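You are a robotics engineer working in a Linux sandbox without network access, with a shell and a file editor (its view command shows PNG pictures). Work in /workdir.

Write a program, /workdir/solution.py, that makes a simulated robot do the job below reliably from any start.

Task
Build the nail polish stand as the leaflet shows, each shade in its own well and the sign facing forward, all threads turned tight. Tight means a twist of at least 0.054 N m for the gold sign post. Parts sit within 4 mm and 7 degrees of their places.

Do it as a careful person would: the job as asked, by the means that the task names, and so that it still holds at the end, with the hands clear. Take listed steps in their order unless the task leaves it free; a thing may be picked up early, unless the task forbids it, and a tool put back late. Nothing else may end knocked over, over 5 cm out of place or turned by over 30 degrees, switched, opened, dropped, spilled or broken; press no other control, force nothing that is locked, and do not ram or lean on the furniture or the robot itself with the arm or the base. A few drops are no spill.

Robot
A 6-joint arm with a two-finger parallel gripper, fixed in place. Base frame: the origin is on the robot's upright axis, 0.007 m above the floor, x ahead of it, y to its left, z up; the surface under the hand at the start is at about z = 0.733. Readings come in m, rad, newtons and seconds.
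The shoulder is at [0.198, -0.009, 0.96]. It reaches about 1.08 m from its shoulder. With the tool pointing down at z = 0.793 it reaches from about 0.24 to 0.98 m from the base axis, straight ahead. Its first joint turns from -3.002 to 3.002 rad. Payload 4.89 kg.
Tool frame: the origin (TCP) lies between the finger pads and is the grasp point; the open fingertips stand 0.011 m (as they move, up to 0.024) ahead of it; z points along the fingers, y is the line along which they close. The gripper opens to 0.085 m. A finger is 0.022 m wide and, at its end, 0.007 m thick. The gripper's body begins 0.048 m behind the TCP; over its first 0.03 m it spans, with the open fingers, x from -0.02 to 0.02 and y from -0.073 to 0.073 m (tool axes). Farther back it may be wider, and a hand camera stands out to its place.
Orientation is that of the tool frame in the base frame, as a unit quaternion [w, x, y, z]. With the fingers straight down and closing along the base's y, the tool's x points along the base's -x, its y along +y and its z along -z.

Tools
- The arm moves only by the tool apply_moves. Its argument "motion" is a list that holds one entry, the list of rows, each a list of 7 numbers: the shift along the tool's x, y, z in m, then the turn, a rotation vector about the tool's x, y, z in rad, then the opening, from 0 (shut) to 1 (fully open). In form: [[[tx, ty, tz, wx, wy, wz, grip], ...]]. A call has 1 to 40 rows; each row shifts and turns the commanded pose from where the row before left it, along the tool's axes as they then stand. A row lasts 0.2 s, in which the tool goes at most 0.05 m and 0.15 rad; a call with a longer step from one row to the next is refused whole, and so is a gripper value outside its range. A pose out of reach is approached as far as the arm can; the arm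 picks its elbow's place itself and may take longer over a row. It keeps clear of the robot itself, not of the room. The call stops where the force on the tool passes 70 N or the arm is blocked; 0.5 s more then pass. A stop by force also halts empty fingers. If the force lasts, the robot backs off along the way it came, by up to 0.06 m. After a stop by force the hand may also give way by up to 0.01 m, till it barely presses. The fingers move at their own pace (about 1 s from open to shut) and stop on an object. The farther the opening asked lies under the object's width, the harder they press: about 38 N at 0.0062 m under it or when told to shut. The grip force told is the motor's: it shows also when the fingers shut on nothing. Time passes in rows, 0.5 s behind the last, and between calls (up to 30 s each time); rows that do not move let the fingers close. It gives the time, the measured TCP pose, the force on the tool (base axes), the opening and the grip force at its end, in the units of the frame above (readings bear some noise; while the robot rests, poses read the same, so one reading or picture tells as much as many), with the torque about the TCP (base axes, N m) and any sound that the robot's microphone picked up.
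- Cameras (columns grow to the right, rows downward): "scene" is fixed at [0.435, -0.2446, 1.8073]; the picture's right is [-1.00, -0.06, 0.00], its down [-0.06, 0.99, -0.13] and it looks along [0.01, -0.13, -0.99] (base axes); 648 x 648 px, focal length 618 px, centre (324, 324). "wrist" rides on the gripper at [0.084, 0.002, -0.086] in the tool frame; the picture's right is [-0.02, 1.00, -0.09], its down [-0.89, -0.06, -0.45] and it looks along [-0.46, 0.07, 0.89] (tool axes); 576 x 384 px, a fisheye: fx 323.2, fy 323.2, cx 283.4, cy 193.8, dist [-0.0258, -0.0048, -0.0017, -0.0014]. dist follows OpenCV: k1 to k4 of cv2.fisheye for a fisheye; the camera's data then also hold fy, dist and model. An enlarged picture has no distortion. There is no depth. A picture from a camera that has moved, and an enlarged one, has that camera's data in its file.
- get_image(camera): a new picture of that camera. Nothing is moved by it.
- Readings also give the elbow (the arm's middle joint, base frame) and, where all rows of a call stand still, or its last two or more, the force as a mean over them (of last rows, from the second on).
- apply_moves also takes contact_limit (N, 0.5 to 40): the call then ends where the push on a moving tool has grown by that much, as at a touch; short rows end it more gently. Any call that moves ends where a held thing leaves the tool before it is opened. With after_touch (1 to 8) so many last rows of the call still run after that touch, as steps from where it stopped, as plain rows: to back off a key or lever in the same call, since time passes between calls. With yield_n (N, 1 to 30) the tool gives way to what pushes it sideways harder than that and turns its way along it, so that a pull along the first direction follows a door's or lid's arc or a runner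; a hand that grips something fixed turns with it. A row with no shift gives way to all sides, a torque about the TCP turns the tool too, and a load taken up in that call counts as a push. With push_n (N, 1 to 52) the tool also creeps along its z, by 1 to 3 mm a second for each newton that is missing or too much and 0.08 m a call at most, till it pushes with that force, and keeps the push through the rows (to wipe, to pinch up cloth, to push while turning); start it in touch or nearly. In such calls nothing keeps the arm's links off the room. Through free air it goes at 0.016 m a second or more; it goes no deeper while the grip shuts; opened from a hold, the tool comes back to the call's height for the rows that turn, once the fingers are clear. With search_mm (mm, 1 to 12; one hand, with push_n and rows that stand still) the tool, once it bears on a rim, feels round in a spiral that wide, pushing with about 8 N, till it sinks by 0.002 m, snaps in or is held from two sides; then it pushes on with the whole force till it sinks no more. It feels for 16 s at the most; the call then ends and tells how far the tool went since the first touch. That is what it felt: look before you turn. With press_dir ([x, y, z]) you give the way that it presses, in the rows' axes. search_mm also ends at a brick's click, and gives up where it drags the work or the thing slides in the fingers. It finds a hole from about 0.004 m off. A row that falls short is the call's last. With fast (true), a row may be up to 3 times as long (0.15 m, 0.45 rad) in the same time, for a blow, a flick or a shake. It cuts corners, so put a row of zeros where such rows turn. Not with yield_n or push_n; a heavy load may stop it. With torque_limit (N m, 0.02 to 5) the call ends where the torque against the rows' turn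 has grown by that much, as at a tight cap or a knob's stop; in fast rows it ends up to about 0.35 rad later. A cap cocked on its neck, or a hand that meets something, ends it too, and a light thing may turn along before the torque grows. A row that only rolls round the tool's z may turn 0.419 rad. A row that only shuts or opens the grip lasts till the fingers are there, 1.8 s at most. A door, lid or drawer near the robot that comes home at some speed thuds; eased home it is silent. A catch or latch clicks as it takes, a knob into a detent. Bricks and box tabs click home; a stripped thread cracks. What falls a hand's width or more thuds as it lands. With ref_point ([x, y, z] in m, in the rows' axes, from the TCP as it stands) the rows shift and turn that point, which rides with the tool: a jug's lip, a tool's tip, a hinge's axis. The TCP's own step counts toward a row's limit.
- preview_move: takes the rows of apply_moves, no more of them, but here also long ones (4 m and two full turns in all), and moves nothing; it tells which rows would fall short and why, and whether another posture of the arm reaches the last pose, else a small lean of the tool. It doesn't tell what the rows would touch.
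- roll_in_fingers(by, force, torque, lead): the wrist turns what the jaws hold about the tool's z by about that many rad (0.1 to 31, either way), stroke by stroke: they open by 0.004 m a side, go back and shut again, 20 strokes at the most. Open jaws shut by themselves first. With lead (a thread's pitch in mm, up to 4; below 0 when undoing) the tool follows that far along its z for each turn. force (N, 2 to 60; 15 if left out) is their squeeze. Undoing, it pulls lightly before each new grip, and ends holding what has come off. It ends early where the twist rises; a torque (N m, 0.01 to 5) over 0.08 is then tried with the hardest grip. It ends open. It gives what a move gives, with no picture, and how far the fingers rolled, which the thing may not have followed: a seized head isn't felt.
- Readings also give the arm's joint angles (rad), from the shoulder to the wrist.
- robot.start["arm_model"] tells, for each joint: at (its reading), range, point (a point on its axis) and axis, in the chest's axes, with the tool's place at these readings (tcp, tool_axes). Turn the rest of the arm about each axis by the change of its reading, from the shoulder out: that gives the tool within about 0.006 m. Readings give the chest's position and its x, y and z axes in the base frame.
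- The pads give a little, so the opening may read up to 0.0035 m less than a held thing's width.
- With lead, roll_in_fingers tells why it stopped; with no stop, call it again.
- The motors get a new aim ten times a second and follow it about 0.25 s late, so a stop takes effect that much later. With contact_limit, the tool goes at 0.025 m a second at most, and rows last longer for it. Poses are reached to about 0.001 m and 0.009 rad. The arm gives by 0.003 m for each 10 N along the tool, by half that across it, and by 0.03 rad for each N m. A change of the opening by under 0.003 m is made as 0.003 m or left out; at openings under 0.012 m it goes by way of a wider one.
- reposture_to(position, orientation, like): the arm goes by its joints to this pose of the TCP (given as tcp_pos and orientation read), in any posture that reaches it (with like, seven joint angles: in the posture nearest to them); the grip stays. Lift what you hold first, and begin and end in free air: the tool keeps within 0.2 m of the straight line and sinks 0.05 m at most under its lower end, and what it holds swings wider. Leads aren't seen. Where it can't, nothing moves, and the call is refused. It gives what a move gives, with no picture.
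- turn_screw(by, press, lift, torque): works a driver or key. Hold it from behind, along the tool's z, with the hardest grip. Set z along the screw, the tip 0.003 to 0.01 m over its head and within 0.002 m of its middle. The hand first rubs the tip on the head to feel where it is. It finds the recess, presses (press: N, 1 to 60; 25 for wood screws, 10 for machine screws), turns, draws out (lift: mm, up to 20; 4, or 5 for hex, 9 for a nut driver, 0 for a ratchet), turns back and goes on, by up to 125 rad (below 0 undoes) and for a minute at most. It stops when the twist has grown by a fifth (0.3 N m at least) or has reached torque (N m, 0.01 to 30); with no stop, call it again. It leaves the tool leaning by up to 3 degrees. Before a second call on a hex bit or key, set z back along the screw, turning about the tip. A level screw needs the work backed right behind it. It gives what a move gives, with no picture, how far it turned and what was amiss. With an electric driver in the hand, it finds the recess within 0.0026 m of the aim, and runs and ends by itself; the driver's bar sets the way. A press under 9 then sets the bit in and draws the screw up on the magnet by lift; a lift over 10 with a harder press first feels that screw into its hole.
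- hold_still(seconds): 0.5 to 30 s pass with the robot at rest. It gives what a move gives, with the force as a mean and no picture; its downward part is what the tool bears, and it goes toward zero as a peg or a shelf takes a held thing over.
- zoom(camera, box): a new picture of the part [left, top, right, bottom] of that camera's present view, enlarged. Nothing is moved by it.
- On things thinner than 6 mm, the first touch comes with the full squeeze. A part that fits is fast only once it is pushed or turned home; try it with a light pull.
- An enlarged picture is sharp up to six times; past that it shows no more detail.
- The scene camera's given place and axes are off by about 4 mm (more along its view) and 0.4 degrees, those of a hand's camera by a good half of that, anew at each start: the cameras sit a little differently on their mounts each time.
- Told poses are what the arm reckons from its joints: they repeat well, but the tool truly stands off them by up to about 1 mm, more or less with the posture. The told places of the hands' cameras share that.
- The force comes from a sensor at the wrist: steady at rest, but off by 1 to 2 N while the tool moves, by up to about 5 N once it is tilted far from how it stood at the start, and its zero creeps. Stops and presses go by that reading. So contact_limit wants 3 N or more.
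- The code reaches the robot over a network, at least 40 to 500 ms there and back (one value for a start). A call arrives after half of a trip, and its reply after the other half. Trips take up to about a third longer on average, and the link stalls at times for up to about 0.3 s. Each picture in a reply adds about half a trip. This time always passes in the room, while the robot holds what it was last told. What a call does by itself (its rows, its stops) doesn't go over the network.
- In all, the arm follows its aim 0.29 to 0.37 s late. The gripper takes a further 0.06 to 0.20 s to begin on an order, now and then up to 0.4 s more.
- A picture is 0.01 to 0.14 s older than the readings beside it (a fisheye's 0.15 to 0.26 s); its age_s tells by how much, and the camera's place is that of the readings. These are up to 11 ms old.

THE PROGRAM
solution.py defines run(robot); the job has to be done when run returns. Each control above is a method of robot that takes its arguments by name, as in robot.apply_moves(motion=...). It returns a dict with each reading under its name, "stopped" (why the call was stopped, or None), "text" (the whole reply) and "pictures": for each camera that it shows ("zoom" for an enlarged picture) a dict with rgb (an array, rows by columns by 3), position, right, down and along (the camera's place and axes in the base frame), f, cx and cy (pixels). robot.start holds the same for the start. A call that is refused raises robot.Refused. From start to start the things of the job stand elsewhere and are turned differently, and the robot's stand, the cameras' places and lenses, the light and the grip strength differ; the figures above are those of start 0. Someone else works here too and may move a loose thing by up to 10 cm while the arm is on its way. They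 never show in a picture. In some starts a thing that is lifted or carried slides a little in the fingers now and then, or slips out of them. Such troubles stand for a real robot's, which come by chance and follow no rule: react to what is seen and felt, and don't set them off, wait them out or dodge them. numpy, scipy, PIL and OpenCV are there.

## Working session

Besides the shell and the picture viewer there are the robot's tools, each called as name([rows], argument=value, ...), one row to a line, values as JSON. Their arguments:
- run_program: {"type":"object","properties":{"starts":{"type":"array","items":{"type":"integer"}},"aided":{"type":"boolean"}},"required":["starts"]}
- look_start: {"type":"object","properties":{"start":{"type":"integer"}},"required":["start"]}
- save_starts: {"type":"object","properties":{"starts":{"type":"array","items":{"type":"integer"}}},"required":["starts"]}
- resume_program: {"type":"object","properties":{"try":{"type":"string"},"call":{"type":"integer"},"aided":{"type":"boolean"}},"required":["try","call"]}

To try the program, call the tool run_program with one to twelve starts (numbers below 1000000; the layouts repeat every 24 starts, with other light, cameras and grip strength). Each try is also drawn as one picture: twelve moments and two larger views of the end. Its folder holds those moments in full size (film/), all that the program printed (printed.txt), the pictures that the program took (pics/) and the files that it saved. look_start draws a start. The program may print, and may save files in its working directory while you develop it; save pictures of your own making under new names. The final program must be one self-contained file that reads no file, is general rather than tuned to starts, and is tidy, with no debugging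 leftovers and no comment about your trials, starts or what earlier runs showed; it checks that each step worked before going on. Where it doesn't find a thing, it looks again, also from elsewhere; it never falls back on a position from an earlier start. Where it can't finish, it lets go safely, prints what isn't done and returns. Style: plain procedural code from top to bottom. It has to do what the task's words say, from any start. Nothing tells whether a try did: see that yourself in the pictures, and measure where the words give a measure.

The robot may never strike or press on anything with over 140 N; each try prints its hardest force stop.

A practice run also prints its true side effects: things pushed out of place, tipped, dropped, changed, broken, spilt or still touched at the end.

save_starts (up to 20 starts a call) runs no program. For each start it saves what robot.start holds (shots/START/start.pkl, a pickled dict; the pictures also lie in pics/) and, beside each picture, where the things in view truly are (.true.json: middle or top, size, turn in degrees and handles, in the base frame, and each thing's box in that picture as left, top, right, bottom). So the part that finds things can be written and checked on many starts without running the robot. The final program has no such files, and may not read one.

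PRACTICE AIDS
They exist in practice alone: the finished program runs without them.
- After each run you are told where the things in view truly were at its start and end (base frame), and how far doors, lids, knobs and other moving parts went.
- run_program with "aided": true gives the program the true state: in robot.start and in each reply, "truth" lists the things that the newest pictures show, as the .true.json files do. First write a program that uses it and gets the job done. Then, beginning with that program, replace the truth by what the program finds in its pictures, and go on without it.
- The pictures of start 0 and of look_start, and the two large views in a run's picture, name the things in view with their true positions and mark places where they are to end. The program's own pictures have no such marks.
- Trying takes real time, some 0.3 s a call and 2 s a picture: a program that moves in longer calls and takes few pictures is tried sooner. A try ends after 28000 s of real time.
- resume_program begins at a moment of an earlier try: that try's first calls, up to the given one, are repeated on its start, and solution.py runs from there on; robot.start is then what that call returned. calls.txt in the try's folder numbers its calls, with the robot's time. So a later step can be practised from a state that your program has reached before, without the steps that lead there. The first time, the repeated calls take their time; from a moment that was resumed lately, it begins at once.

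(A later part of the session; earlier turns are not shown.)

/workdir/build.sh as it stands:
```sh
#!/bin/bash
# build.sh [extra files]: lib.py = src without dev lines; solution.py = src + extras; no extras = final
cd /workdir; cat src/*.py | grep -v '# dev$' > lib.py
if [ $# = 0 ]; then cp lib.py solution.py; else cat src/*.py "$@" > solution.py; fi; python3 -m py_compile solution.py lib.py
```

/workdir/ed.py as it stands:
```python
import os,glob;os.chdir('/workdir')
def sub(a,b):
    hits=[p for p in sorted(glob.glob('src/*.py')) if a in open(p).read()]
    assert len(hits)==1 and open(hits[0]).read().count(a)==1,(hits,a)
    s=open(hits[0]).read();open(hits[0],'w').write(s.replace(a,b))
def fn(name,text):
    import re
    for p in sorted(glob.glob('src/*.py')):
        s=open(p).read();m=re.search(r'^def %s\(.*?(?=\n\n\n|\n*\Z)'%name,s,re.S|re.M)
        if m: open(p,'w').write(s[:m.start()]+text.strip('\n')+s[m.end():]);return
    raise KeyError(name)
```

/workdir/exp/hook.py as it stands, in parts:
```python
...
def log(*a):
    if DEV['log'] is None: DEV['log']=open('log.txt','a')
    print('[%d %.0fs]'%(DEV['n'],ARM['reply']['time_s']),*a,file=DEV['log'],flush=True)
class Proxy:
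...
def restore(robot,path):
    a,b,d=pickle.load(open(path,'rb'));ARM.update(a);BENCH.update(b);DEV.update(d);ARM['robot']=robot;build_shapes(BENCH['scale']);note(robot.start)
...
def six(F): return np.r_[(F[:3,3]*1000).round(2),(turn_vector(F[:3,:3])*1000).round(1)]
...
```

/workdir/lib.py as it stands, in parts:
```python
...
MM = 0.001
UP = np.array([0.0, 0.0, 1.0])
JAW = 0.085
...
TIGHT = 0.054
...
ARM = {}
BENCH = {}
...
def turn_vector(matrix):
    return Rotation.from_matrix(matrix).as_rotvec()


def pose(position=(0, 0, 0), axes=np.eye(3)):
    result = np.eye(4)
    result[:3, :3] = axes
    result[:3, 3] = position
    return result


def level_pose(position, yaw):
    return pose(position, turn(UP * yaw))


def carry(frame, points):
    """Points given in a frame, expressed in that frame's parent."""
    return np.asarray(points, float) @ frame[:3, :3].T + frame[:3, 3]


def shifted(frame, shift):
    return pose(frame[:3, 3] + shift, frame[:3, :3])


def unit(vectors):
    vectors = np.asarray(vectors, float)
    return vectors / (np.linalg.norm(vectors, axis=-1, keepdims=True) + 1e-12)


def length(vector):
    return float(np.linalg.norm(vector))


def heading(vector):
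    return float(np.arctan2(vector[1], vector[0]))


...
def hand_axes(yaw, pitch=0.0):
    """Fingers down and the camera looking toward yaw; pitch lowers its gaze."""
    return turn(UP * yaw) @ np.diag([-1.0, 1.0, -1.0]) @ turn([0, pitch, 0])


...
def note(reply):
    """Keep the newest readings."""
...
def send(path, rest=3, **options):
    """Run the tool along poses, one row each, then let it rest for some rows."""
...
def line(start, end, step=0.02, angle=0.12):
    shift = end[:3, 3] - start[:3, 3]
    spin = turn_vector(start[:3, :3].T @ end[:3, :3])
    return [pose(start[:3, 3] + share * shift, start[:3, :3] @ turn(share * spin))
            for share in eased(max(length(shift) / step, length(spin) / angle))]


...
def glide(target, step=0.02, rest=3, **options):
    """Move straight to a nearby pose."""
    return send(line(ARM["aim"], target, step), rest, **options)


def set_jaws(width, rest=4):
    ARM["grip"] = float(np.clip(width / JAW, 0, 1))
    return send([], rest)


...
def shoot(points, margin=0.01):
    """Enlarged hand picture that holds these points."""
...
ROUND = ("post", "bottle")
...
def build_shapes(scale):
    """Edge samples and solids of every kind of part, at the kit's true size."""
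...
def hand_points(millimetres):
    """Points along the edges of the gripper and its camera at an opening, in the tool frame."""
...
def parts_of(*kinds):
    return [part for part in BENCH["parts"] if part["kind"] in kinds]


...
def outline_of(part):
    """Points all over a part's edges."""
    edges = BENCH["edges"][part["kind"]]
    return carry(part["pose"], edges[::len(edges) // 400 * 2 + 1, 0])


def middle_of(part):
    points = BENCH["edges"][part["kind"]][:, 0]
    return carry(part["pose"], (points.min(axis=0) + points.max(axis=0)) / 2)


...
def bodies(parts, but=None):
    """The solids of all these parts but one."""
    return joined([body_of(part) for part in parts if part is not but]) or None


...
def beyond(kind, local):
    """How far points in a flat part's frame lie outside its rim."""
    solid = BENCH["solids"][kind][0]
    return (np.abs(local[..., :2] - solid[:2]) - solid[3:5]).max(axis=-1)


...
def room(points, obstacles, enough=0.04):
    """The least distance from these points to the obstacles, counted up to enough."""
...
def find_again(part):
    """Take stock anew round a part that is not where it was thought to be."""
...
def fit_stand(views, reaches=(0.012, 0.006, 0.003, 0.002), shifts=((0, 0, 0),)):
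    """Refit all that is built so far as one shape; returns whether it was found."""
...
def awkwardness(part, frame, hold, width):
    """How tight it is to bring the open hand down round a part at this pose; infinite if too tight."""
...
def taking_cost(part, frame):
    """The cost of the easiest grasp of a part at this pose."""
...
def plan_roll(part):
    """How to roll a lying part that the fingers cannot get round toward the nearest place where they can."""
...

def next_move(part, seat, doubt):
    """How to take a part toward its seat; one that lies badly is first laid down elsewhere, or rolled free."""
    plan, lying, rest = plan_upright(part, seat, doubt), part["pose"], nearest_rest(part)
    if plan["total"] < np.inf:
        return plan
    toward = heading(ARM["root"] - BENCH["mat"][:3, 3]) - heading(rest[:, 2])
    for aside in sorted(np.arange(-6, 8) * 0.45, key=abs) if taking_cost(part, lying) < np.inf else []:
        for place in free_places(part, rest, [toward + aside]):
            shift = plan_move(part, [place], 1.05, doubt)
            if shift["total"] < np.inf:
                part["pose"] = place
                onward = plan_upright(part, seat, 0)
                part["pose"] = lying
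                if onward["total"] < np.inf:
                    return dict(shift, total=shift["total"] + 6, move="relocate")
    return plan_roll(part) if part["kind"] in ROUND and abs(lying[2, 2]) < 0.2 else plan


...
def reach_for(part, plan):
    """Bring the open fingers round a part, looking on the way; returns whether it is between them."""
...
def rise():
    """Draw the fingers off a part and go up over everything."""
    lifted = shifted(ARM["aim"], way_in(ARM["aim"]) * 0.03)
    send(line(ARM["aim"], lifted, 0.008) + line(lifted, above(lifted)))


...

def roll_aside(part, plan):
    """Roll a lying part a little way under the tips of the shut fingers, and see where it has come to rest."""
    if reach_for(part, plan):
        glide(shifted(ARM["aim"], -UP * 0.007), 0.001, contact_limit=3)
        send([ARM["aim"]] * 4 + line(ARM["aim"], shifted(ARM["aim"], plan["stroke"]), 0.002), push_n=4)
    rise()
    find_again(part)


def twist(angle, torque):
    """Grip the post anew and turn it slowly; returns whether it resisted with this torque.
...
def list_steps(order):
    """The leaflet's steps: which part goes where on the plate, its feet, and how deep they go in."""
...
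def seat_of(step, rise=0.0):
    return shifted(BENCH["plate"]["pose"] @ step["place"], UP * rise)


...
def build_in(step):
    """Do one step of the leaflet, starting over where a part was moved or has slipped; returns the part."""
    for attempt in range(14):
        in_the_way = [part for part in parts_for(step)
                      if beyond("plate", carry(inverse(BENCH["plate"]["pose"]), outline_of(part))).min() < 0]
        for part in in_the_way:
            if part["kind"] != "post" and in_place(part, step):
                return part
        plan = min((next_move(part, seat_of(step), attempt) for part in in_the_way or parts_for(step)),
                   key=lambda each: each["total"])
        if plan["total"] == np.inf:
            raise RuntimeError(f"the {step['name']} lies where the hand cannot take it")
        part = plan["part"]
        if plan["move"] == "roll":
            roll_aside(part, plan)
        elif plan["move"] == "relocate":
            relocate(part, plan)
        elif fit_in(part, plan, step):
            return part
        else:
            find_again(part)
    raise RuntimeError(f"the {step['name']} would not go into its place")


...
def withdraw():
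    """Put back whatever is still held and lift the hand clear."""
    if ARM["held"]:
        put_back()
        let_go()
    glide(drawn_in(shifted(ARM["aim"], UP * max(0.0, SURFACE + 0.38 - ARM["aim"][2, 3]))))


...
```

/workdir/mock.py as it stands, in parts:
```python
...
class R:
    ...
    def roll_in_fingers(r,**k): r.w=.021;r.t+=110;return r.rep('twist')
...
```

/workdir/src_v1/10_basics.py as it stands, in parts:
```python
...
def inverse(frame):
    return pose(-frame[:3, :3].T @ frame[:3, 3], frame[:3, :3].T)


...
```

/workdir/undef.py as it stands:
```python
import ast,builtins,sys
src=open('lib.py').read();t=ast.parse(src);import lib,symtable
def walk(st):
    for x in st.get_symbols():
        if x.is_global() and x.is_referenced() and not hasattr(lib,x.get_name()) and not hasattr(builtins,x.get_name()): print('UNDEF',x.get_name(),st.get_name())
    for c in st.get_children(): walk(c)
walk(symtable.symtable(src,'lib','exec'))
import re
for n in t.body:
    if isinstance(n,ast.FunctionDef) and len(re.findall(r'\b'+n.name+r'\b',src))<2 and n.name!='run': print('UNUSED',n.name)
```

View /workdir/runs/032_start37/film.png

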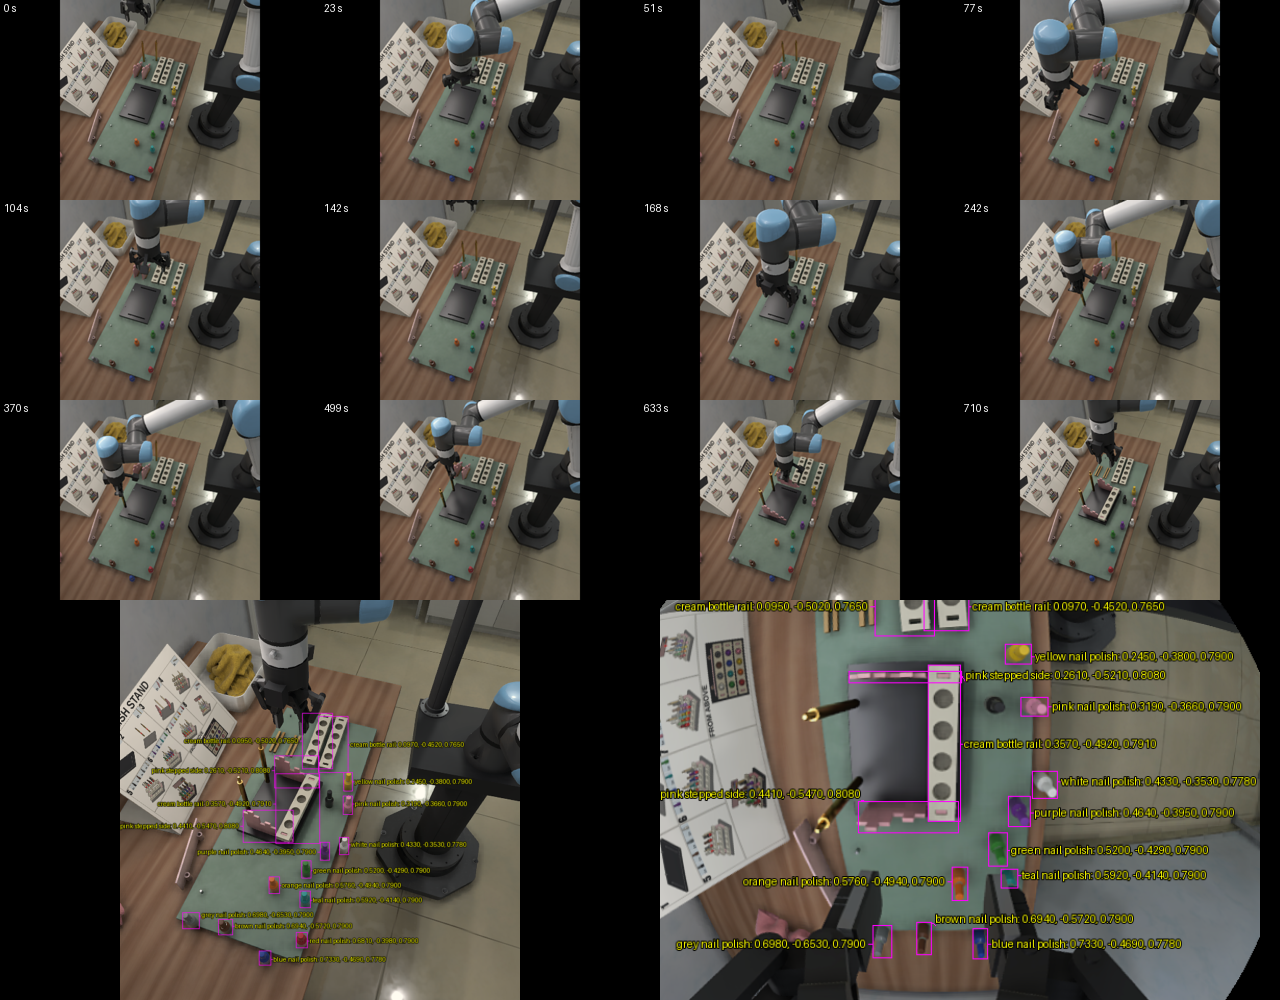

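```bash
cd /workdir && cat src/50_find.py && sed -n 1,200p mock.py | cut -c1-220 | head -60
```

```text
# ---------------------------------------------------------- finding the bench

def beyond(kind, local):
    """How far points in a flat part's frame lie outside its rim."""
    solid = BENCH["solids"][kind][0]
    return (np.abs(local[..., :2] - solid[:2]) - solid[3:5]).max(axis=-1)


def table_height():
    return BENCH["mat"][2, 3] - size("plate_h") - size("mat_h")


def ground(points):
    """Height of the table, mat, plate or rail under points."""
    heights = np.full(len(points), table_height())
    for part in parts_of("mat", "plate", "rail"):
        over = (beyond(part["kind"], carry(inverse(part["pose"]), points)) < 0) & (part["pose"][2, 2] > 0.9)
        solid = BENCH["solids"][part["kind"]][0]
        heights[over] = np.maximum(heights[over], part["pose"][2, 3] + solid[2] + solid[5])
    return heights


def find_mat(views, level):
    """Rough pose of the base plate, from the green mat round it."""
    cell, reach = 0.008, 70
    xs, ys = np.arange(-0.7, 1.5, cell), np.arange(-1.4, 1.4, cell)
    grid = np.stack([*np.meshgrid(xs, ys), np.full((len(ys), len(xs)), level)], axis=-1)
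    votes = np.zeros(grid.shape[:2], np.float32)
    for view in views:
        pixels, seen = project(view, grid)
        colour = sample(cv2.GaussianBlur(view["rgb"], (0, 0), 1.0), pixels) + 6
        green = np.log(colour[..., 1] / (0.75 * colour[..., 0] + 0.25 * colour[..., 2]))
        green[colour[..., 1] < 40] = 0
        split = np.percentile(green[seen], 98) - 0.12 if seen.any() else 0
        votes += seen * np.clip((green - split) / 0.06, -1, 1)
    ticks = np.arange(-reach, reach + 1) * cell
    around = np.stack(np.meshgrid(ticks, ticks), axis=-1)
    best = (-np.inf, None)
    for yaw in np.radians(np.arange(0, 360, 3)):
        local = around @ turn(UP * yaw)[:2, :2]
        off_mat, on_plate = beyond("mat", local), beyond("plate", local) < 0
        pattern = np.where(on_plate, -1.5, np.where(off_mat < 0, 1.0, -0.7 * (off_mat < 0.05)))
        pattern = (pattern / np.abs(pattern).sum()).astype(np.float32)
        _, score, _, (column, row) = cv2.minMaxLoc(cv2.matchTemplate(votes, pattern, cv2.TM_CCORR))
        if score > best[0]:
            best = (score, level_pose(grid[row + reach, column + reach], yaw))
    return best[1]

# mock.py start seed failrate : logic test of solution.py with stubbed perception
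import sys,os;sys.path.insert(0,'/workdir')
from dev import *
import solution as s,copy
M='/workdir/tmp/m'+os.environ.get('M','');os.makedirs(M,exist_ok=True);os.chdir(M);os.system('rm -f *.txt *.pkl')
i,seed,rate=sys.argv[1],int(sys.argv[2]),float(sys.argv[3]);rng=np.random.default_rng(seed)
if os.path.exists(f'/workdir/data/bench{i}.pkl'): D=load(i);a,b=pickle.load(open(f'/workdir/data/bench{i}.pkl','rb'))
else:
    fs=[f for f in glob.glob(f'/workdir/runs/*_start{i}/state_*.pkl')];f=min(fs,key=lambda f:int(f.split('_')[-1][:-4]));a,b,_=pickle.load(open(f,'rb'));D=dict(start=pickle.load(open(f'/workdir/shots/{int(i)%24}/start.pk
class R:
    class Refused(Exception): pass
    start=D['start'];T=s.pose(start['tcp_pos'],Rq(start['orientation']));w=.085;t=0;lost=False
    def rep(r,stop=None):
        q=Rot.from_matrix(r.T[:3,:3]).as_quat()
        return {'tcp_pos':r.T[:3,3].copy(),'orientation':[q[3],*q[:3]],'grip_width':r.w,'stopped':stop,'text':'','time_s':r.t,'wrist_force':[0,0,0],'ft_torque':[0,0,0.1*(stop=='torque')],'joint angles':[0]*7}
    def apply_moves(r,motion,**k):
        assert 1<=len(motion[0])<=40
        for row in motion[0][:3 if 'torque_limit' in k else 40]:
            assert s.length(row[:3])<=.05 and s.length(row[3:6])<=.15 and 0<=row[6]<=1,row
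            r.T=r.T@s.pose(row[:3],s.turn(row[3:6]));r.t+=max(.2,s.length(row[:3])/.025*('contact_limit' in k))
            j=s.posture(r.T)
            if j['stretch']>.996 or abs(j['roll'])>3.0 or j['waist']<-1.95: s.log('LIMIT',j['stretch'],j['roll'],j['waist'])
            if row[6]>0: r.lost=False
            r.w=row[6]*.085 if row[6]>0 or r.lost else s.ARM['span']
        if row[6]==0 and rng.random()<rate: r.lost=True;r.w=0;return r.rep('the held thing left the tool')
        return r.rep('torque' if 'torque_limit' in k else None)
    def roll_in_fingers(r,**k): r.w=.021;r.t+=110;return r.rep('twist')
    def hold_still(r,**k): return r.rep()
def shoot(m,h):
    T=s.ARM['tool'];return dict(n=0,tool=T,told=T@s.ARM['mount'],pose=s.camera_on(T),f=500,centre=np.array([288,288.]),rgb=np.ones((576,576,3),np.float32),hand=s.placed(s.gripper_solids(s.ARM['width']),T))
s.shoot_window=shoot
s.fit=lambda *a,**k:0.2 if rng.random()<rate else 0.9
gone=[];_f=s.forget
def forget(p): gone.append(p);_f(p)
s.forget=forget
def spot(kind,count,*a):
    out=[]
    for p in [p for p in gone if p['kind']==kind][-count:]:
        rests=s.resting_poses(kind)[:1 if kind=='rail' else 2];rest=rests[rng.integers(len(rests))]
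        P=s.free_places(p,rest[:3,:3],rng.uniform(0,6.3,4))
        out.append(dict(kind=kind,name=kind,state='loose',match=.9,pose=P[rng.integers(len(P))] if P else p['pose']))
    return out
s.spot=spot
def fp():
    s.ARM.update({k:a[k] for k in('mount','lens')});s.BENCH.update(b);s.build_shapes(b['scale'])
    L=s.parts_of('leaflet')[0]
    if L['pose'][2,1]<.88: s.BENCH['back']=s.BENCH['back']@s.pose([0,.0025,0]);L['pose']=s.BENCH['back']@s.pose(axes=s.turn([np.arcsin(L['pose'][2,1])+.06,0,0]))
    return []
s.calibrate=lambda v:None;s.find_plate=fp;s.read_leaflet=lambda:b['order']
r=R();s.run(r);print('sim time',r.t,'calls',s.DEV['n']);os.system('grep -c "FIND AGAIN" log.txt; grep LIMIT log.txt | head -5; grep -A30 Traceback log.txt')
```

```bash
cd /workdir && for s in 032_start38 032_start37 031_start60 032_start45; do echo == $s; grep -A1 "twist" runs/$s/log.txt | grep -v "^--\|SAVE" | sed 's/  */ /g' | cut -c1-330 | sed "s/roll_in_fingers {'by': 25, 'force': 4, 'torque': 0.025, 'lead': 0.8}/ROLL/"; done
```

```text
== 032_start38
[95 287s] ROLL wrist_force: [0.5, 1.4, -0.6]|mean force: [0.44, 1.45, -0.53]|ft_torque: [-0.19, 0.07, 0.01]|grip_width: 0.0208|fingers rolled: 6.318|strokes: 5|stopped: the twist at the wrist rose to the torque asked for
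[98 345s] twist 0.0864 0.3510396253686868 True [-0.09, 0.12, 0.03, -0.5, 2.5, 7.3] [-0.09, 0.02, -0.05]
[102 352s] twist 0.12419999999999999 0.0027403595593465356 True [0.04, 0.04, 0.01, -0.8, 1.5, 8.1] [-0.11, 0.0, -0.01]
[106 359s] stand 106 0.88 [ -11.68 -7.88 0.01 -0. 0. -153. ]
[126 458s] ROLL wrist_force: [0.0, 0.6, -0.1]|mean force: [0.03, 0.57, 0.0]|ft_torque: [-0.09, 0.0, 0.01]|grip_width: 0.0201|fingers rolled: 6.301|strokes: 5|stopped: the twist at the wrist rose to the torque asked for
[129 512s] twist 0.0864 0.2497055127641306 True [0.08, 0.04, 0.01, -0.7, 2.0, 8.6] [-0.04, 0.06, 0.01]
[133 519s] twist 0.12419999999999999 0.0 True [0.08, 0.07, 0.01, -0.6, 1.8, 8.0] [-0.03, 0.0, 0.05]
[137 526s] stand 137 0.9 [ -1.29 0.41 -0.04 -0. 0. -21.6 ]
== 032_start37
[94 314s] ROLL wrist_force: [-0.5, -0.6, 0.2]|mean force: [-0.31, -0.58, 0.23]|ft_torque: [0.07, -0.06, 0.01]|grip_width: 0.0193|fingers rolled: 3.979|strokes: 4|stopped: the twist at the wrist rose to the torque asked for
[97 359s] twist 0.0864 0.21341341059414587 True [0.21, -0.02, 0.01, -0.7, 1.1, 8.2] [-0.05, -0.09, -0.06]
[101 370s] twist 0.12419999999999999 0.0921015358795158 True [0.15, -0.04, 0.01, -0.8, 1.3, 8.5] [-0.06, 0.0, 0.01]
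[105 378s] stand 105 0.89 [-0.81 -1.87 0.01 -0. -0. -8. ]
[129 499s] ROLL wrist_force: [0.0, -0.3, 0.0]|mean force: [-0.01, -0.39, 0.07]|ft_torque: [0.02, -0.01, 0.01]|grip_width: 0.0196|fingers rolled: 3.979|strokes: 4|stopped: the twist at the wrist rose to the torque asked for
[132 545s] twist 0.0864 0.21118603852429102 True [0.15, 0.01, 0.03, -0.2, 1.1, 8.9] [-0.03, -0.02, -0.07]
[136 556s] twist 0.12419999999999999 0.0788727817529846 True [0.16, 0.04, 0.03, -0.1, 1.2, 8.2] [0.1, -0.01, 0.03]
[140 564s] stand 140 0.9 [ -2.32 3.07 0.02 0. -0. -46.1 ]
== 031_start60
[109 358s] ROLL wrist_force: [0.3, 0.3, 0.4]|mean force: [-0.11, 0.21, 0.15]|ft_torque: [-0.06, 0.04, 0.01]|grip_width: 0.0215|fingers rolled: 6.702|strokes: 5|stopped: the twist at the wrist rose to the torque asked for
[112 414s] twist 0.0864 0.25945895817912196 True [0.05, 0.09, 0.01, -0.6, 0.7, 7.4] [-0.04, -0.04, -0.02]
[116 421s] twist 0.12419999999999999 0.00719656309973293 True [0.02, 0.08, 0.02, -0.5, 1.1, 6.6] [-0.02, -0.02, -0.04]
[120 428s] stand 120 0.85 [ -2.45 -2.38 0.01 0. 0. -27.3 ]
[138 530s] ROLL wrist_force: [0.6, -0.3, -0.8]|mean force: [0.31, -0.11, -0.65]|ft_torque: [0.03, 0.08, 0.01]|grip_width: 0.0215|fingers rolled: 6.702|strokes: 5|stopped: the twist at the wrist rose to the torque asked for
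[141 584s] twist 0.0864 0.27261410155315574 True [0.11, 0.11, 0.01, -0.4, 0.9, 7.5] [-0.06, 0.04, -0.01]
[145 591s] twist 0.12419999999999999 0.016000079380475762 True [0.06, 0.08, 0.01, -0.5, 1.2, 7.5] [0.01, -0.03, -0.02]
[149 598s] stand 149 0.88 [ -6.51 4.17 -0.03 0. 0. -58.8 ]
== 032_start45
[96 290s] ROLL wrist_force: [-1.2, -0.5, 0.2]|mean force: [-1.16, -0.46, -0.03]|ft_torque: [0.1, -0.2, -0.01]|grip_width: 0.0198|fingers rolled: 9.896|strokes: 6|stopped: the twist at the wrist rose to the torque asked for
[99 355s] twist 0.0864 0.10890137493545388 True [0.16, -0.12, 0.04, -1.7, 0.8, 7.5] [0.1, -0.18, -0.08]
[103 362s] twist 0.12419999999999999 0.011313712153665167 True [0.17, -0.11, -0.04, -1.5, 0.9, 7.6] [0.06, -0.09, 0.0]
[107 369s] stand 107 0.84 [-1.84 -0.57 -0.01 -0. 0. -8.6 ]
[126 471s] ROLL wrist_force: [-0.7, -0.2, -0.3]|mean force: [-0.73, -0.05, -0.29]|ft_torque: [0.07, -0.12, -0.02]|grip_width: 0.0198|fingers rolled: 9.791|strokes: 6|stopped: the twist at the wrist rose to the torque asked for
[129 539s] twist 0.0864 0.1875372829419038 True [0.13, -0.04, -0.05, -1.2, 1.4, 7.9] [-0.02, -0.16, -0.05]
[133 551s] twist 0.12419999999999999 0.16124919516253788 True [0.11, -0.07, -0.07, -1.2, 1.7, 8.5] [-0.01, -0.12, -0.11]
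[137 558s] stand 137 0.82 [-1.24 1.53 -0.01 -0. 0. -3. ]
```

```bash
cd /workdir && export OMP_NUM_THREADS=1 OPENBLAS_NUM_THREADS=1 && cat > tmp/q5.py <<'E'
from ed import *
sub('''def next_move(part, seat, doubt):
    """How to take a part toward its seat; one that lies badly is first laid down elsewhere, or rolled free."""''','''def slides(part, way):
    """The poses to which a flat part can be slid in a direction without meeting anything or leaving the mat."""
    def brink(point):
        return beyond("mat", carry(inverse(BENCH["mat"]), point))

    points, middle, others = outline_of(part), middle_of(part), bodies(BENCH["parts"], part)
    points = points[points[:, 2] > points[:, 2].min() + 4 * MM]
    for distance in np.arange(0.01, 0.095, 0.01):
        if (room(points + way * distance, others, 2 * MM) < room(points, others, 2 * MM) - 1.5 * MM
                or brink(middle + way * distance) > max(-0.025, brink(middle) + 0.02)):
            return
        yield shifted(part["pose"], way * distance)


def plan_push(part):
    """How to push a flat part that the fingers cannot get round to a place where they can."""
    best, frame, middle = dict(total=np.inf), part["pose"], middle_of(part)
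    points = outline_of(part) - middle
    for way in [unit(end * axis * [1, 1, 0]) for axis, end in product(frame[:3, :3].T, (-1, 1)) if abs(axis[2]) < 0.5]:
        goals = [(taking_cost(part, goal) + 5 * length(goal - frame), goal) for goal in slides(part, way)]
        cost, goal = min(goals + [(np.inf, frame)], key=lambda each: each[0])
        for yaw, pitch in product((0, np.pi), (0, -0.3, 0.3)) if cost < np.inf else []:
            axes = hand_axes(heading(way) + yaw, pitch)
            hand = hand_points(0) @ axes.T
            drop = points[:, 2].min() + 3 * MM - hand[:, 2].min()
            behind = (points @ way).min() - 4 * MM - (hand[hand[:, 2] + drop < points[:, 2].max() + MM] @ way).max()
            take = inverse(pose(middle + way * behind + UP * drop, axes)) @ frame
            total = 9 + cost + abs(pitch) + awkwardness(part, frame, take, 0) + awkwardness(part, goal, take, 0)
            if total < best["total"]:
                best = dict(total=total, move="push", part=part, take=take, open=0,
                            stroke=(goal - frame)[:3, 3] + way * 4 * MM)
    return best


def next_move(part, seat, doubt):
    """How to take a part toward its seat; one that lies badly is first laid down elsewhere, or worked free."""''')
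sub('''    return plan_roll(part) if part["kind"] in ROUND and abs(lying[2, 2]) < 0.2 else plan''',
'''    if np.ptp(outline_of(part)[:, 2]) > 0.042:
        return plan
    return plan_roll(part) if part["kind"] in ROUND else plan_push(part)''')
fn('roll_aside','''def work_free(part, plan):
    """Push or roll a part a little way with the tips of the shut fingers, and see where it has come to rest."""
    if reach_for(part, plan):
        if plan["move"] == "push":
            glide(shifted(ARM["aim"], plan["stroke"]), 0.004, contact_limit=8)
            part["pose"] = ARM["tool"] @ plan["take"]
        else:
            glide(shifted(ARM["aim"], -UP * 0.007), 0.001, contact_limit=3)
            send([ARM["aim"]] * 4 + line(ARM["aim"], shifted(ARM["aim"], plan["stroke"]), 0.002), push_n=4)
        log("  worked", ARM["reply"]["wrist_force"], ARM["reply"]["stopped"], plan["stroke"])  # dev
        glide(shifted(ARM["aim"], 4 * MM * (UP if plan["move"] == "roll" else -unit(plan["stroke"]))))
    rise()
    find_again(part)
''')
sub('''        if plan["move"] == "roll":
            roll_aside(part, plan)''','''        if plan["move"] in ("push", "roll"):
            work_free(part, plan)''')
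E
PYTHONPATH=. python3 tmp/q5.py && ./build.sh exp/hook.py && python3 undef.py; M=1 python3 mock.py 37 0 0 | tr '\n' ' '; grep "STEP.*rail\|worked" tmp/m1/log.txt | sed 's/  */ /g'
```

```text
1 The stand is built. sim time 886.6848537647421 calls 269 [92 440s] STEP front rail 0 [ 243.2 -146.7 -14.4] fit cost 0.00 total 0.16 spare 0.016 [-0. -0. 1.]
[102 464s] STEP middle rail 0 [254.5 -19.1 -14.6] push cost 0.00 total 10.81 spare 0.000 [-0. -0. 1.]
[105 476s] worked [0, 0, 0] None [-0.0839 0.0037 0. ]
[113 504s] STEP middle rail 1 [256.6 -69.1 -14.5] fit cost 0.91 total 1.31 spare 0.016 [0. 0. 1.]
[123 528s] STEP back rail 0 [338.4 -15.6 -14.6] fit cost 0.15 total 0.28 spare 0.016 [-0. -0. 1.]
```

```bash
cd /workdir && ls runs/032_start38/state_* | sort -t_ -k3 -n | head -2; cat > exp/tw.py <<'E'

def plate_now(tag):
    P=BENCH['plate']['pose'].copy();lg=DEV['log'];fit_stand([shoot(outline_of(BENCH['plate']),.02)]);log('PLATE',tag,six(inverse(P)@BENCH['plate']['pose'])[[0,1,5]])
def steps_of(n,a,push):
    set_jaws(0);send([],6,push_n=push);r=send([],4);log('BASE',r['ft_torque'],r['wrist_force']);T=ARM['tool']
    for i in range(n):
        r=send([ARM['aim']@level_pose([0,0,0],a)],1);log('TQ','%.3f'%turn_vector(T[:3,:3].T@ARM['tool'][:3,:3])[2],r['ft_torque'][2],r['wrist_force'][2]);plate_now('step')
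    r=set_jaws(ARM['span']+.008);log('OPEN',r['ft_torque'])
def screw_tight():
    ARM["held"] = None;DEV['k']=DEV.get('k',0)+1
    for _ in range(6):
        reply = note(ARM["robot"].roll_in_fingers(by=25, force=4, torque=0.025, lead=0.8))
        ARM.update(aim=ARM["tool"], trust=1, grip=ARM["width"] / JAW);plate_now('roll')
        if reply['stopped']: break
    if DEV['k']==1:
        twist(.54,1.6*TIGHT);plate_now('t1');twist(.29,2.3*TIGHT);plate_now('t2');steps_of(4,.025,8);steps_of(3,-.025,8)
    else: steps_of(16,.025,8)
    return True
def run(robot):
    restore(Proxy(robot),sorted(glob.glob('/workdir/runs/032_start38/state_*.pkl'),key=lambda f:int(f.split('_')[-1][:-4]))[0])
    for step in list_steps(BENCH['order'])[:2]:
        build_in(step).update(state='built',pose=seat_of(step))
    withdraw()
E
./build.sh exp/hook.py exp/tw.py
```

```text
runs/032_start38/state_76.pkl
runs/032_start38/state_106.pkl
```

resume_program(try="032_start38", call=76)

```text
start 38: the program ran to its end; ended at 537 s after 116 calls; force stops 0; side effects: none; picture: runs/033_start38/film.png
truly, at the start (base frame, m): pink stepped side middle [0.286, -0.512, 0.81], turned -90.0 degrees; pink stepped side middle [0.286, -0.568, 0.81], turned -90.0 degrees; cream bottle rail middle [0.245, -0.316, 0.768], turned 4.0 degrees; cream bottle rail middle [0.251, -0.379, 0.768], turned -2.0 degrees; cream bottle rail middle [0.229, -0.446, 0.768], turned 2.0 degrees; red nail polish middle [0.535, -0.297, 0.795], turned 24.0 degrees; orange nail polish middle [0.725, -0.324, 0.795], turned 48.0 degrees; yellow nail polish middle [0.722, -0.369, 0.795], turned -168.0 degrees; pink nail polish middle [0.793, -0.332, 0.795], turned -33.0 degrees; green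 nail polish middle [0.88, -0.294, 0.795], turned 89.0 degrees; teal nail polish middle [0.495, -0.336, 0.795], turned 110.0 degrees; blue nail polish middle [0.565, -0.323, 0.795], turned -147.0 degrees; purple nail polish middle [0.455, -0.338, 0.795], turned -59.0 degrees; white nail polish middle [0.852, -0.381, 0.795], turned -41.0 degrees; grey nail polish middle [0.71, -0.467, 0.795], turned 42.0 degrees; brown nail polish middle [0.656, -0.298, 0.795], turned 74.0 degrees
truly, at the end (base frame, m): pink stepped side middle [0.286, -0.512, 0.81], turned -90.0 degrees; pink stepped side middle [0.286, -0.568, 0.81], turned -90.0 degrees; cream bottle rail middle [0.245, -0.316, 0.768], turned 4.0 degrees; cream bottle rail middle [0.251, -0.379, 0.768], turned -2.0 degrees; cream bottle rail middle [0.229, -0.446, 0.768], turned 2.0 degrees; red nail polish middle [0.535, -0.297, 0.795], turned 24.0 degrees; orange nail polish middle [0.725, -0.324, 0.795], turned 48.0 degrees; yellow nail polish middle [0.722, -0.369, 0.795], turned -168.0 degrees; pink nail polish middle [0.793, -0.332, 0.795], turned -33.0 degrees; green nail polish middle [0.88, -0.294, 0.795], turned 89.0 degrees; teal nail polish middle [0.495, -0.336, 0.795], turned 110.0 degrees; blue nail polish middle [0.565, -0.323, 0.795], turned -147.0 degrees; purple nail polish middle [0.455, -0.338, 0.795], turned -59.0 degrees; white nail polish middle [0.852, -0.381, 0.795], turned -41.0 degrees; grey nail polish middle [0.71, -0.468, 0.795], turned 42.0 degrees; brown nail polish middle [0.656, -0.298, 0.795], turned 74.0 degrees
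```

```bash
cd /workdir && grep "PLATE\|TQ\|BASE\|OPEN\| twist 0\|rolled" runs/033_start38/log.txt | sed 's/  */ /g; s/roll_in.*fingers rolled/rolled/; s/^\[[0-9]* [0-9]*s\] //' | cut -c1-110 | tr '\n' ';' | sed 's/;PLATE/ P/g' | tr ';' '\n'
```

```text
rolled: 17.977|strokes: 7 P roll [ 1.47 -0.06 -0.4 ]
rolled: 6.301|strokes: 5|stopped: the twist at the wrist rose to the torque asked for P roll [ -1.75 -1.8 -28.7 ]
twist 0.0864 0.31225790019638155 True [-0.05, 0.03, 0.03, -0.4, 1.6, 6.7] [-0.07, 0.0, -0.04] P t1 [-0.18 -0.24 0.8 ]
twist 0.12419999999999999 0.004467660458020444 True [0.03, 0.05, 0.02, -0.4, 1.3, 8.5] [-0.11, 0.02, 0.01] P t2 [-0.15 0.04 -1.4 ]
BASE [-0.03, 0.07, 0.02] [-0.3, 1.7, 8.4]
TQ 0.016 0.29 6.5 P step [ -1.4 -0.87 -16. ]
TQ 0.038 0.31 6.0 P step [ -1.47 -0.96 -18.1 ]
TQ 0.065 0.19 6.5 P step [ -1.96 -1.6 -27.6 ]
TQ 0.093 0.33 5.3 P step [ -2.09 -1.53 -26. ]
OPEN [-0.17, 0.06, 0.02]
BASE [-0.09, 0.1, 0.14] [-0.5, 2.1, 7.7]
TQ -0.021 -0.04 7.8 P step [-0.03 -0.13 -0.1 ]
TQ -0.048 -0.04 7.9 P step [0.1 0.22 0.6 ]
TQ -0.073 -0.05 7.8 P step [-0.12 -0.05 -0.3 ]
OPEN [-0.06, -0.02, 0.0]
rolled: 17.977|strokes: 7 P roll [-0.91 0.52 2.1 ]
rolled: 6.318|strokes: 5|stopped: the twist at the wrist rose to the torque asked for P roll [-0.38 -1.04 -6.3 ]
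BASE [0.05, 0.05, 0.03] [-0.3, 1.8, 8.8]
TQ 0.020 0.07 7.9 P step [-0.11 -0.13 -0.3 ]
TQ 0.043 0.06 8.2 P step [ 0.15 0.25 -0.2 ]
TQ 0.067 0.07 8.4 P step [-0.08 -0.13 0.1 ]
TQ 0.093 0.07 8.6 P step [-0.15 -0.14 -0.3 ]
TQ 0.119 0.07 8.1 P step [0.33 0.21 0.4 ]
TQ 0.146 0.07 8.1 P step [ 0.19 -0.33 0.3 ]
TQ 0.170 0.08 8.7 P step [-0.18 0.28 -0.5 ]
TQ 0.193 0.08 9.0 P step [-0.14 -0.06 0.3 ]
TQ 0.218 0.07 7.7 P step [0.11 0.2 0.2 ]
TQ 0.238 0.21 8.3 P step [ 0.16 -0.22 -0.4 ]
TQ 0.259 0.31 8.2 P step [-0.2 -0.03 0.1 ]
TQ 0.287 0.3 7.8 P step [0.08 0.21 0.2 ]
TQ 0.313 0.25 8.2 P step [-0.21 0.06 0.6 ]
TQ 0.332 0.27 7.1 P step [ 0.19 -0.04 0. ]
TQ 0.363 0.22 5.2 P step [-0.1 0.08 -0.9 ]
TQ 0.382 0.25 6.4 P step [ 0.26 -0. 0.1 ]
OPEN [-0.22, -0.03, 0.01]
```

```bash
cd /workdir && export OMP_NUM_THREADS=1 OPENBLAS_NUM_THREADS=1
./build.sh exp/hook.py && python3 - <<'E'
s=open('/workdir/mock.py').read()
s=s.replace("    return []\ns.calibrate","""    if os.environ.get('VARY'):
        sc=rng.choice([.925,1.0]);dz=rng.uniform(-.01,.01)+.7575-(s.BENCH['mat'][2,3]-.016);sh=np.r_[rng.normal(size=2)*.004,dz];s.build_shapes(sc);print('scale',sc,'dz %.3f'%dz)
        B=s.parts_of('bottle');names=rng.permutation([p['name'] for p in B])
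        for p,n in zip(B,names): p['name']=str(n)
        for p in s.BENCH['parts']: p['pose']=s.shifted(p['pose'],sh+(np.r_[rng.normal(size=2)*.001,0] if p['state']=='loose' else 0)+s.UP*(sc-b['scale'])*.0158*(p['kind'] in('mat','plate')))
        s.BENCH['mat']=s.parts_of('mat')[0]['pose'];s.BENCH['back']=s.shifted(s.BENCH['back'],sh)
    return []
s.calibrate""")
open('/workdir/mock.py','w').write(s)
E
cat > mockvary.sh <<'E'
#!/bin/bash
export OMP_NUM_THREADS=1 OPENBLAS_NUM_THREADS=1 VARY=1 M=3; cd /workdir
for seed in "$@"; do for i in 0 1 26 27 4 53 30 31 32 33 34 35 60 37 38 39 64 17 42 43 44 45 46 47; do o=$(python3 mock.py $i $((seed*100+i)) 0 | tr '\n' ' ' | cut -c1-130); echo "== $i $seed $o"; grep STEP tmp/m$M/log.txt | awk '{for(i=1;i<=NF;i++) if($i=="total" && $(i+1)>1.6) print}' | sed 's/  */ /g' | cut -c1-110; done; done
E
chmod +x mockvary.sh; timeout 575 ./mockvary.sh 1 2 > tmp/v1.txt 2>&1; grep -c "is built" tmp/v1.txt; grep -v "0 The stand is built. sim time [0-9.]* calls [0-9]* $" tmp/v1.txt | cut -c1-150
```

```text
42
== 0 1 0 scale 1.0 dz 0.014 The stand is built. sim time 855.4561029148459 calls 254 
== 1 1 0 scale 0.925 dz -0.006 The stand is built. sim time 926.0309741982092 calls 281 
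[197 711s] STEP purple bottle 0 [-176.6 -84.8 -3.1] relocate cost 0.00 total 6.16 spare 0.016 [187.8 -54.6 -3.
[206 738s] STEP purple bottle 1 [187.8 -54.6 -3.1] relocate cost 1.11 total 4.56 spare 0.016 [210. -60. -14.6]
== 26 1 0 scale 0.925 dz 0.023 The stand is built. sim time 846.8088720797743 calls 255 
== 27 1 0 scale 1.0 dz 0.004 The stand is built. sim time 855.6428797289874 calls 255 
[99 461s] STEP middle rail 0 [ 269.7 -143.2 -15.7] fit cost 1.70 total 3.56 spare 0.005 [0. 0. 1.]
== 4 1 0 scale 1.0 dz 0.002 The stand is built. sim time 868.7676310362282 calls 262 
== 53 1 0 scale 1.0 dz 0.013 The stand is built. sim time 861.4002595014804 calls 254 
== 30 1 0 scale 1.0 dz -0.008 The stand is built. sim time 852.5993903447913 calls 254 
== 32 1 0 scale 1.0 dz 0.008 The stand is built. sim time 875.1974891682385 calls 262 
[106 483s] STEP middle rail 0 [239.7 -92.9 -15.8] fit cost 1.55 total 3.04 spare 0.005 [-0. 0. 1.]
== 33 1 0 scale 1.0 dz 0.012 The stand is built. sim time 850.8827392292967 calls 254 
== 34 1 0 scale 1.0 dz 0.013 The stand is built. sim time 849.3080991039891 calls 255 
== 35 1 0 scale 0.925 dz -0.007 The stand is built. sim time 839.1167529389653 calls 255 
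== 60 1 0 scale 0.925 dz 0.004 The stand is built. sim time 897.3326752841601 calls 272 
[167 648s] STEP green bottle 0 [-353.5 58.8 -14.6] relocate cost 0.60 total 3.70 spare 0.016 [210. -60. -14.6]
== 37 1 1 scale 0.925 dz -0.002 The stand is built. sim time 888.9425701292034 calls 268 
[102 465s] STEP middle rail 0 [254.6 -20.1 -14.6] push cost 0.00 total 10.84 spare 0.000 [-0. -0. 1.]
== 38 1 0 scale 1.0 dz 0.004 The stand is built. sim time 853.3631663378632 calls 254 
== 39 1 0 scale 0.925 dz 0.006 The stand is built. sim time 845.985402637733 calls 254 
== 64 1 0 scale 1.0 dz -0.008 The stand is built. sim time 890.3019978572217 calls 264 
== 17 1 0 scale 0.925 dz -0.004 The stand is built. sim time 891.0145580832544 calls 273 
[238 792s] STEP sign 0 [-52.5 146.6 -15.3] relocate cost 0.00 total 6.19 spare 0.016 [228.2 -77.6 -3.5] [0. 1.
[248 823s] STEP sign 1 [228.2 -77.6 -3.5] relocate cost 0.76 total 4.02 spare 0.016 [ 240.2 -118.1 -14.6] [0. 
== 42 1 0 scale 0.925 dz -0.009 The stand is built. sim time 856.017298680775 calls 262 
== 43 1 0 scale 1.0 dz 0.023 The stand is built. sim time 856.7469570722839 calls 254 
== 44 1 0 scale 0.925 dz 0.001 The stand is built. sim time 842.9105321533556 calls 254 
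== 45 1 0 scale 1.0 dz -0.003 The stand is built. sim time 848.4149478926516 calls 255 
== 46 1 0 scale 1.0 dz 0.011 The stand is built. sim time 851.833930261372 calls 255 
[238 794s] STEP sign 0 [ 6.6 175.5 -8.3] relocate cost 0.15 total 6.45 spare 0.016 [-286.2 -60.5 -3.5] [ 0.05 
[248 827s] STEP sign 1 [-286.2 -60.5 -3.5] relocate cost 0.76 total 3.89 spare 0.016 [ 239.9 -118.1 -14.6] [0.
== 0 2 0 scale 0.925 dz 0.015 The stand is built. sim time 844.0471871375677 calls 254 
== 1 2 0 scale 0.925 dz -0.002 The stand is built. sim time 889.0973269418415 calls 273 
[178 649s] STEP blue bottle 0 [-398.9 12.1 -14.8] relocate cost 0.75 total 7.20 spare 0.016 [188.3 -54.2 -3.1]
[188 677s] STEP blue bottle 1 [188.3 -54.2 -3.1] relocate cost 1.11 total 4.55 spare 0.016 [210. -60. -14.6] [
== 26 2 0 scale 1.0 dz 0.018 The stand is built. sim time 859.3358242647054 calls 255 
== 27 2 0 scale 0.925 dz 0.009 The stand is built. sim time 842.0188865305189 calls 254 
== 4 2 0 scale 1.0 dz 0.005 The stand is built. sim time 872.5659986646166 calls 263 
== 53 2 0 scale 1.0 dz 0.015 The stand is built. sim time 861.0508124685531 calls 254 
== 30 2 0 scale 1.0 dz 0.001 The stand is built. sim time 850.591950322642 calls 254 
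== 31 2 0 scale 0.925 dz 0.016 The stand is built. sim time 839.0320771132144 calls 254 
== 32 2 0 scale 1.0 dz 0.005 The stand is built. sim time 868.5717147107182 calls 262 
== 33 2 0 scale 0.925 dz 0.013 The stand is built. sim time 842.4262543717529 calls 254 
== 34 2 0 scale 0.925 dz 0.012 The stand is built. sim time 842.2954421643911 calls 254 
== 35 2 0 scale 1.0 dz -0.011 The stand is built. sim time 844.9294098785294 calls 255 
== 60 2 0 scale 1.0 dz 0.006 The stand is built. sim time 916.040422081307 calls 273 
[128 556s] STEP white bottle 0 [-354.9 56.9 -15.8] relocate cost 0.60 total 3.71 spare 0.016 [210. -60. -15.8]
== 37 2 0 [102 469s] Traceback (most recent call last):   File "/workdir/solution.py", line 2060, in run     build(steps)     ~~~~~^^^^^^^
== 38 2 0 scale 1.0 dz 0.006 The stand is built. sim time 848.7631663378621 calls 254 
== 64 2 0 scale 0.925 dz -0.005 The stand is built. sim time 878.4347757154628 calls 263 
== 17 2 0 scale 1.0 dz 0.007 The stand is built. sim time 904.1107860165957 calls 275 
[239 803s] STEP sign 0 [-51.5 147.3 -16.5] relocate cost 0.15 total 6.43 spare 0.016 [257.4 -75.7 -3.8] [0. 1.
[250 836s] STEP sign 1 [257.4 -75.7 -3.8] relocate cost 0.76 total 4.04 spare 0.016 [ 270.2 -117.9 -15.8] [0. 
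== 42 2 0 scale 1.0 dz 0.007 The stand is built. sim time 865.029548405219 calls 262 
```

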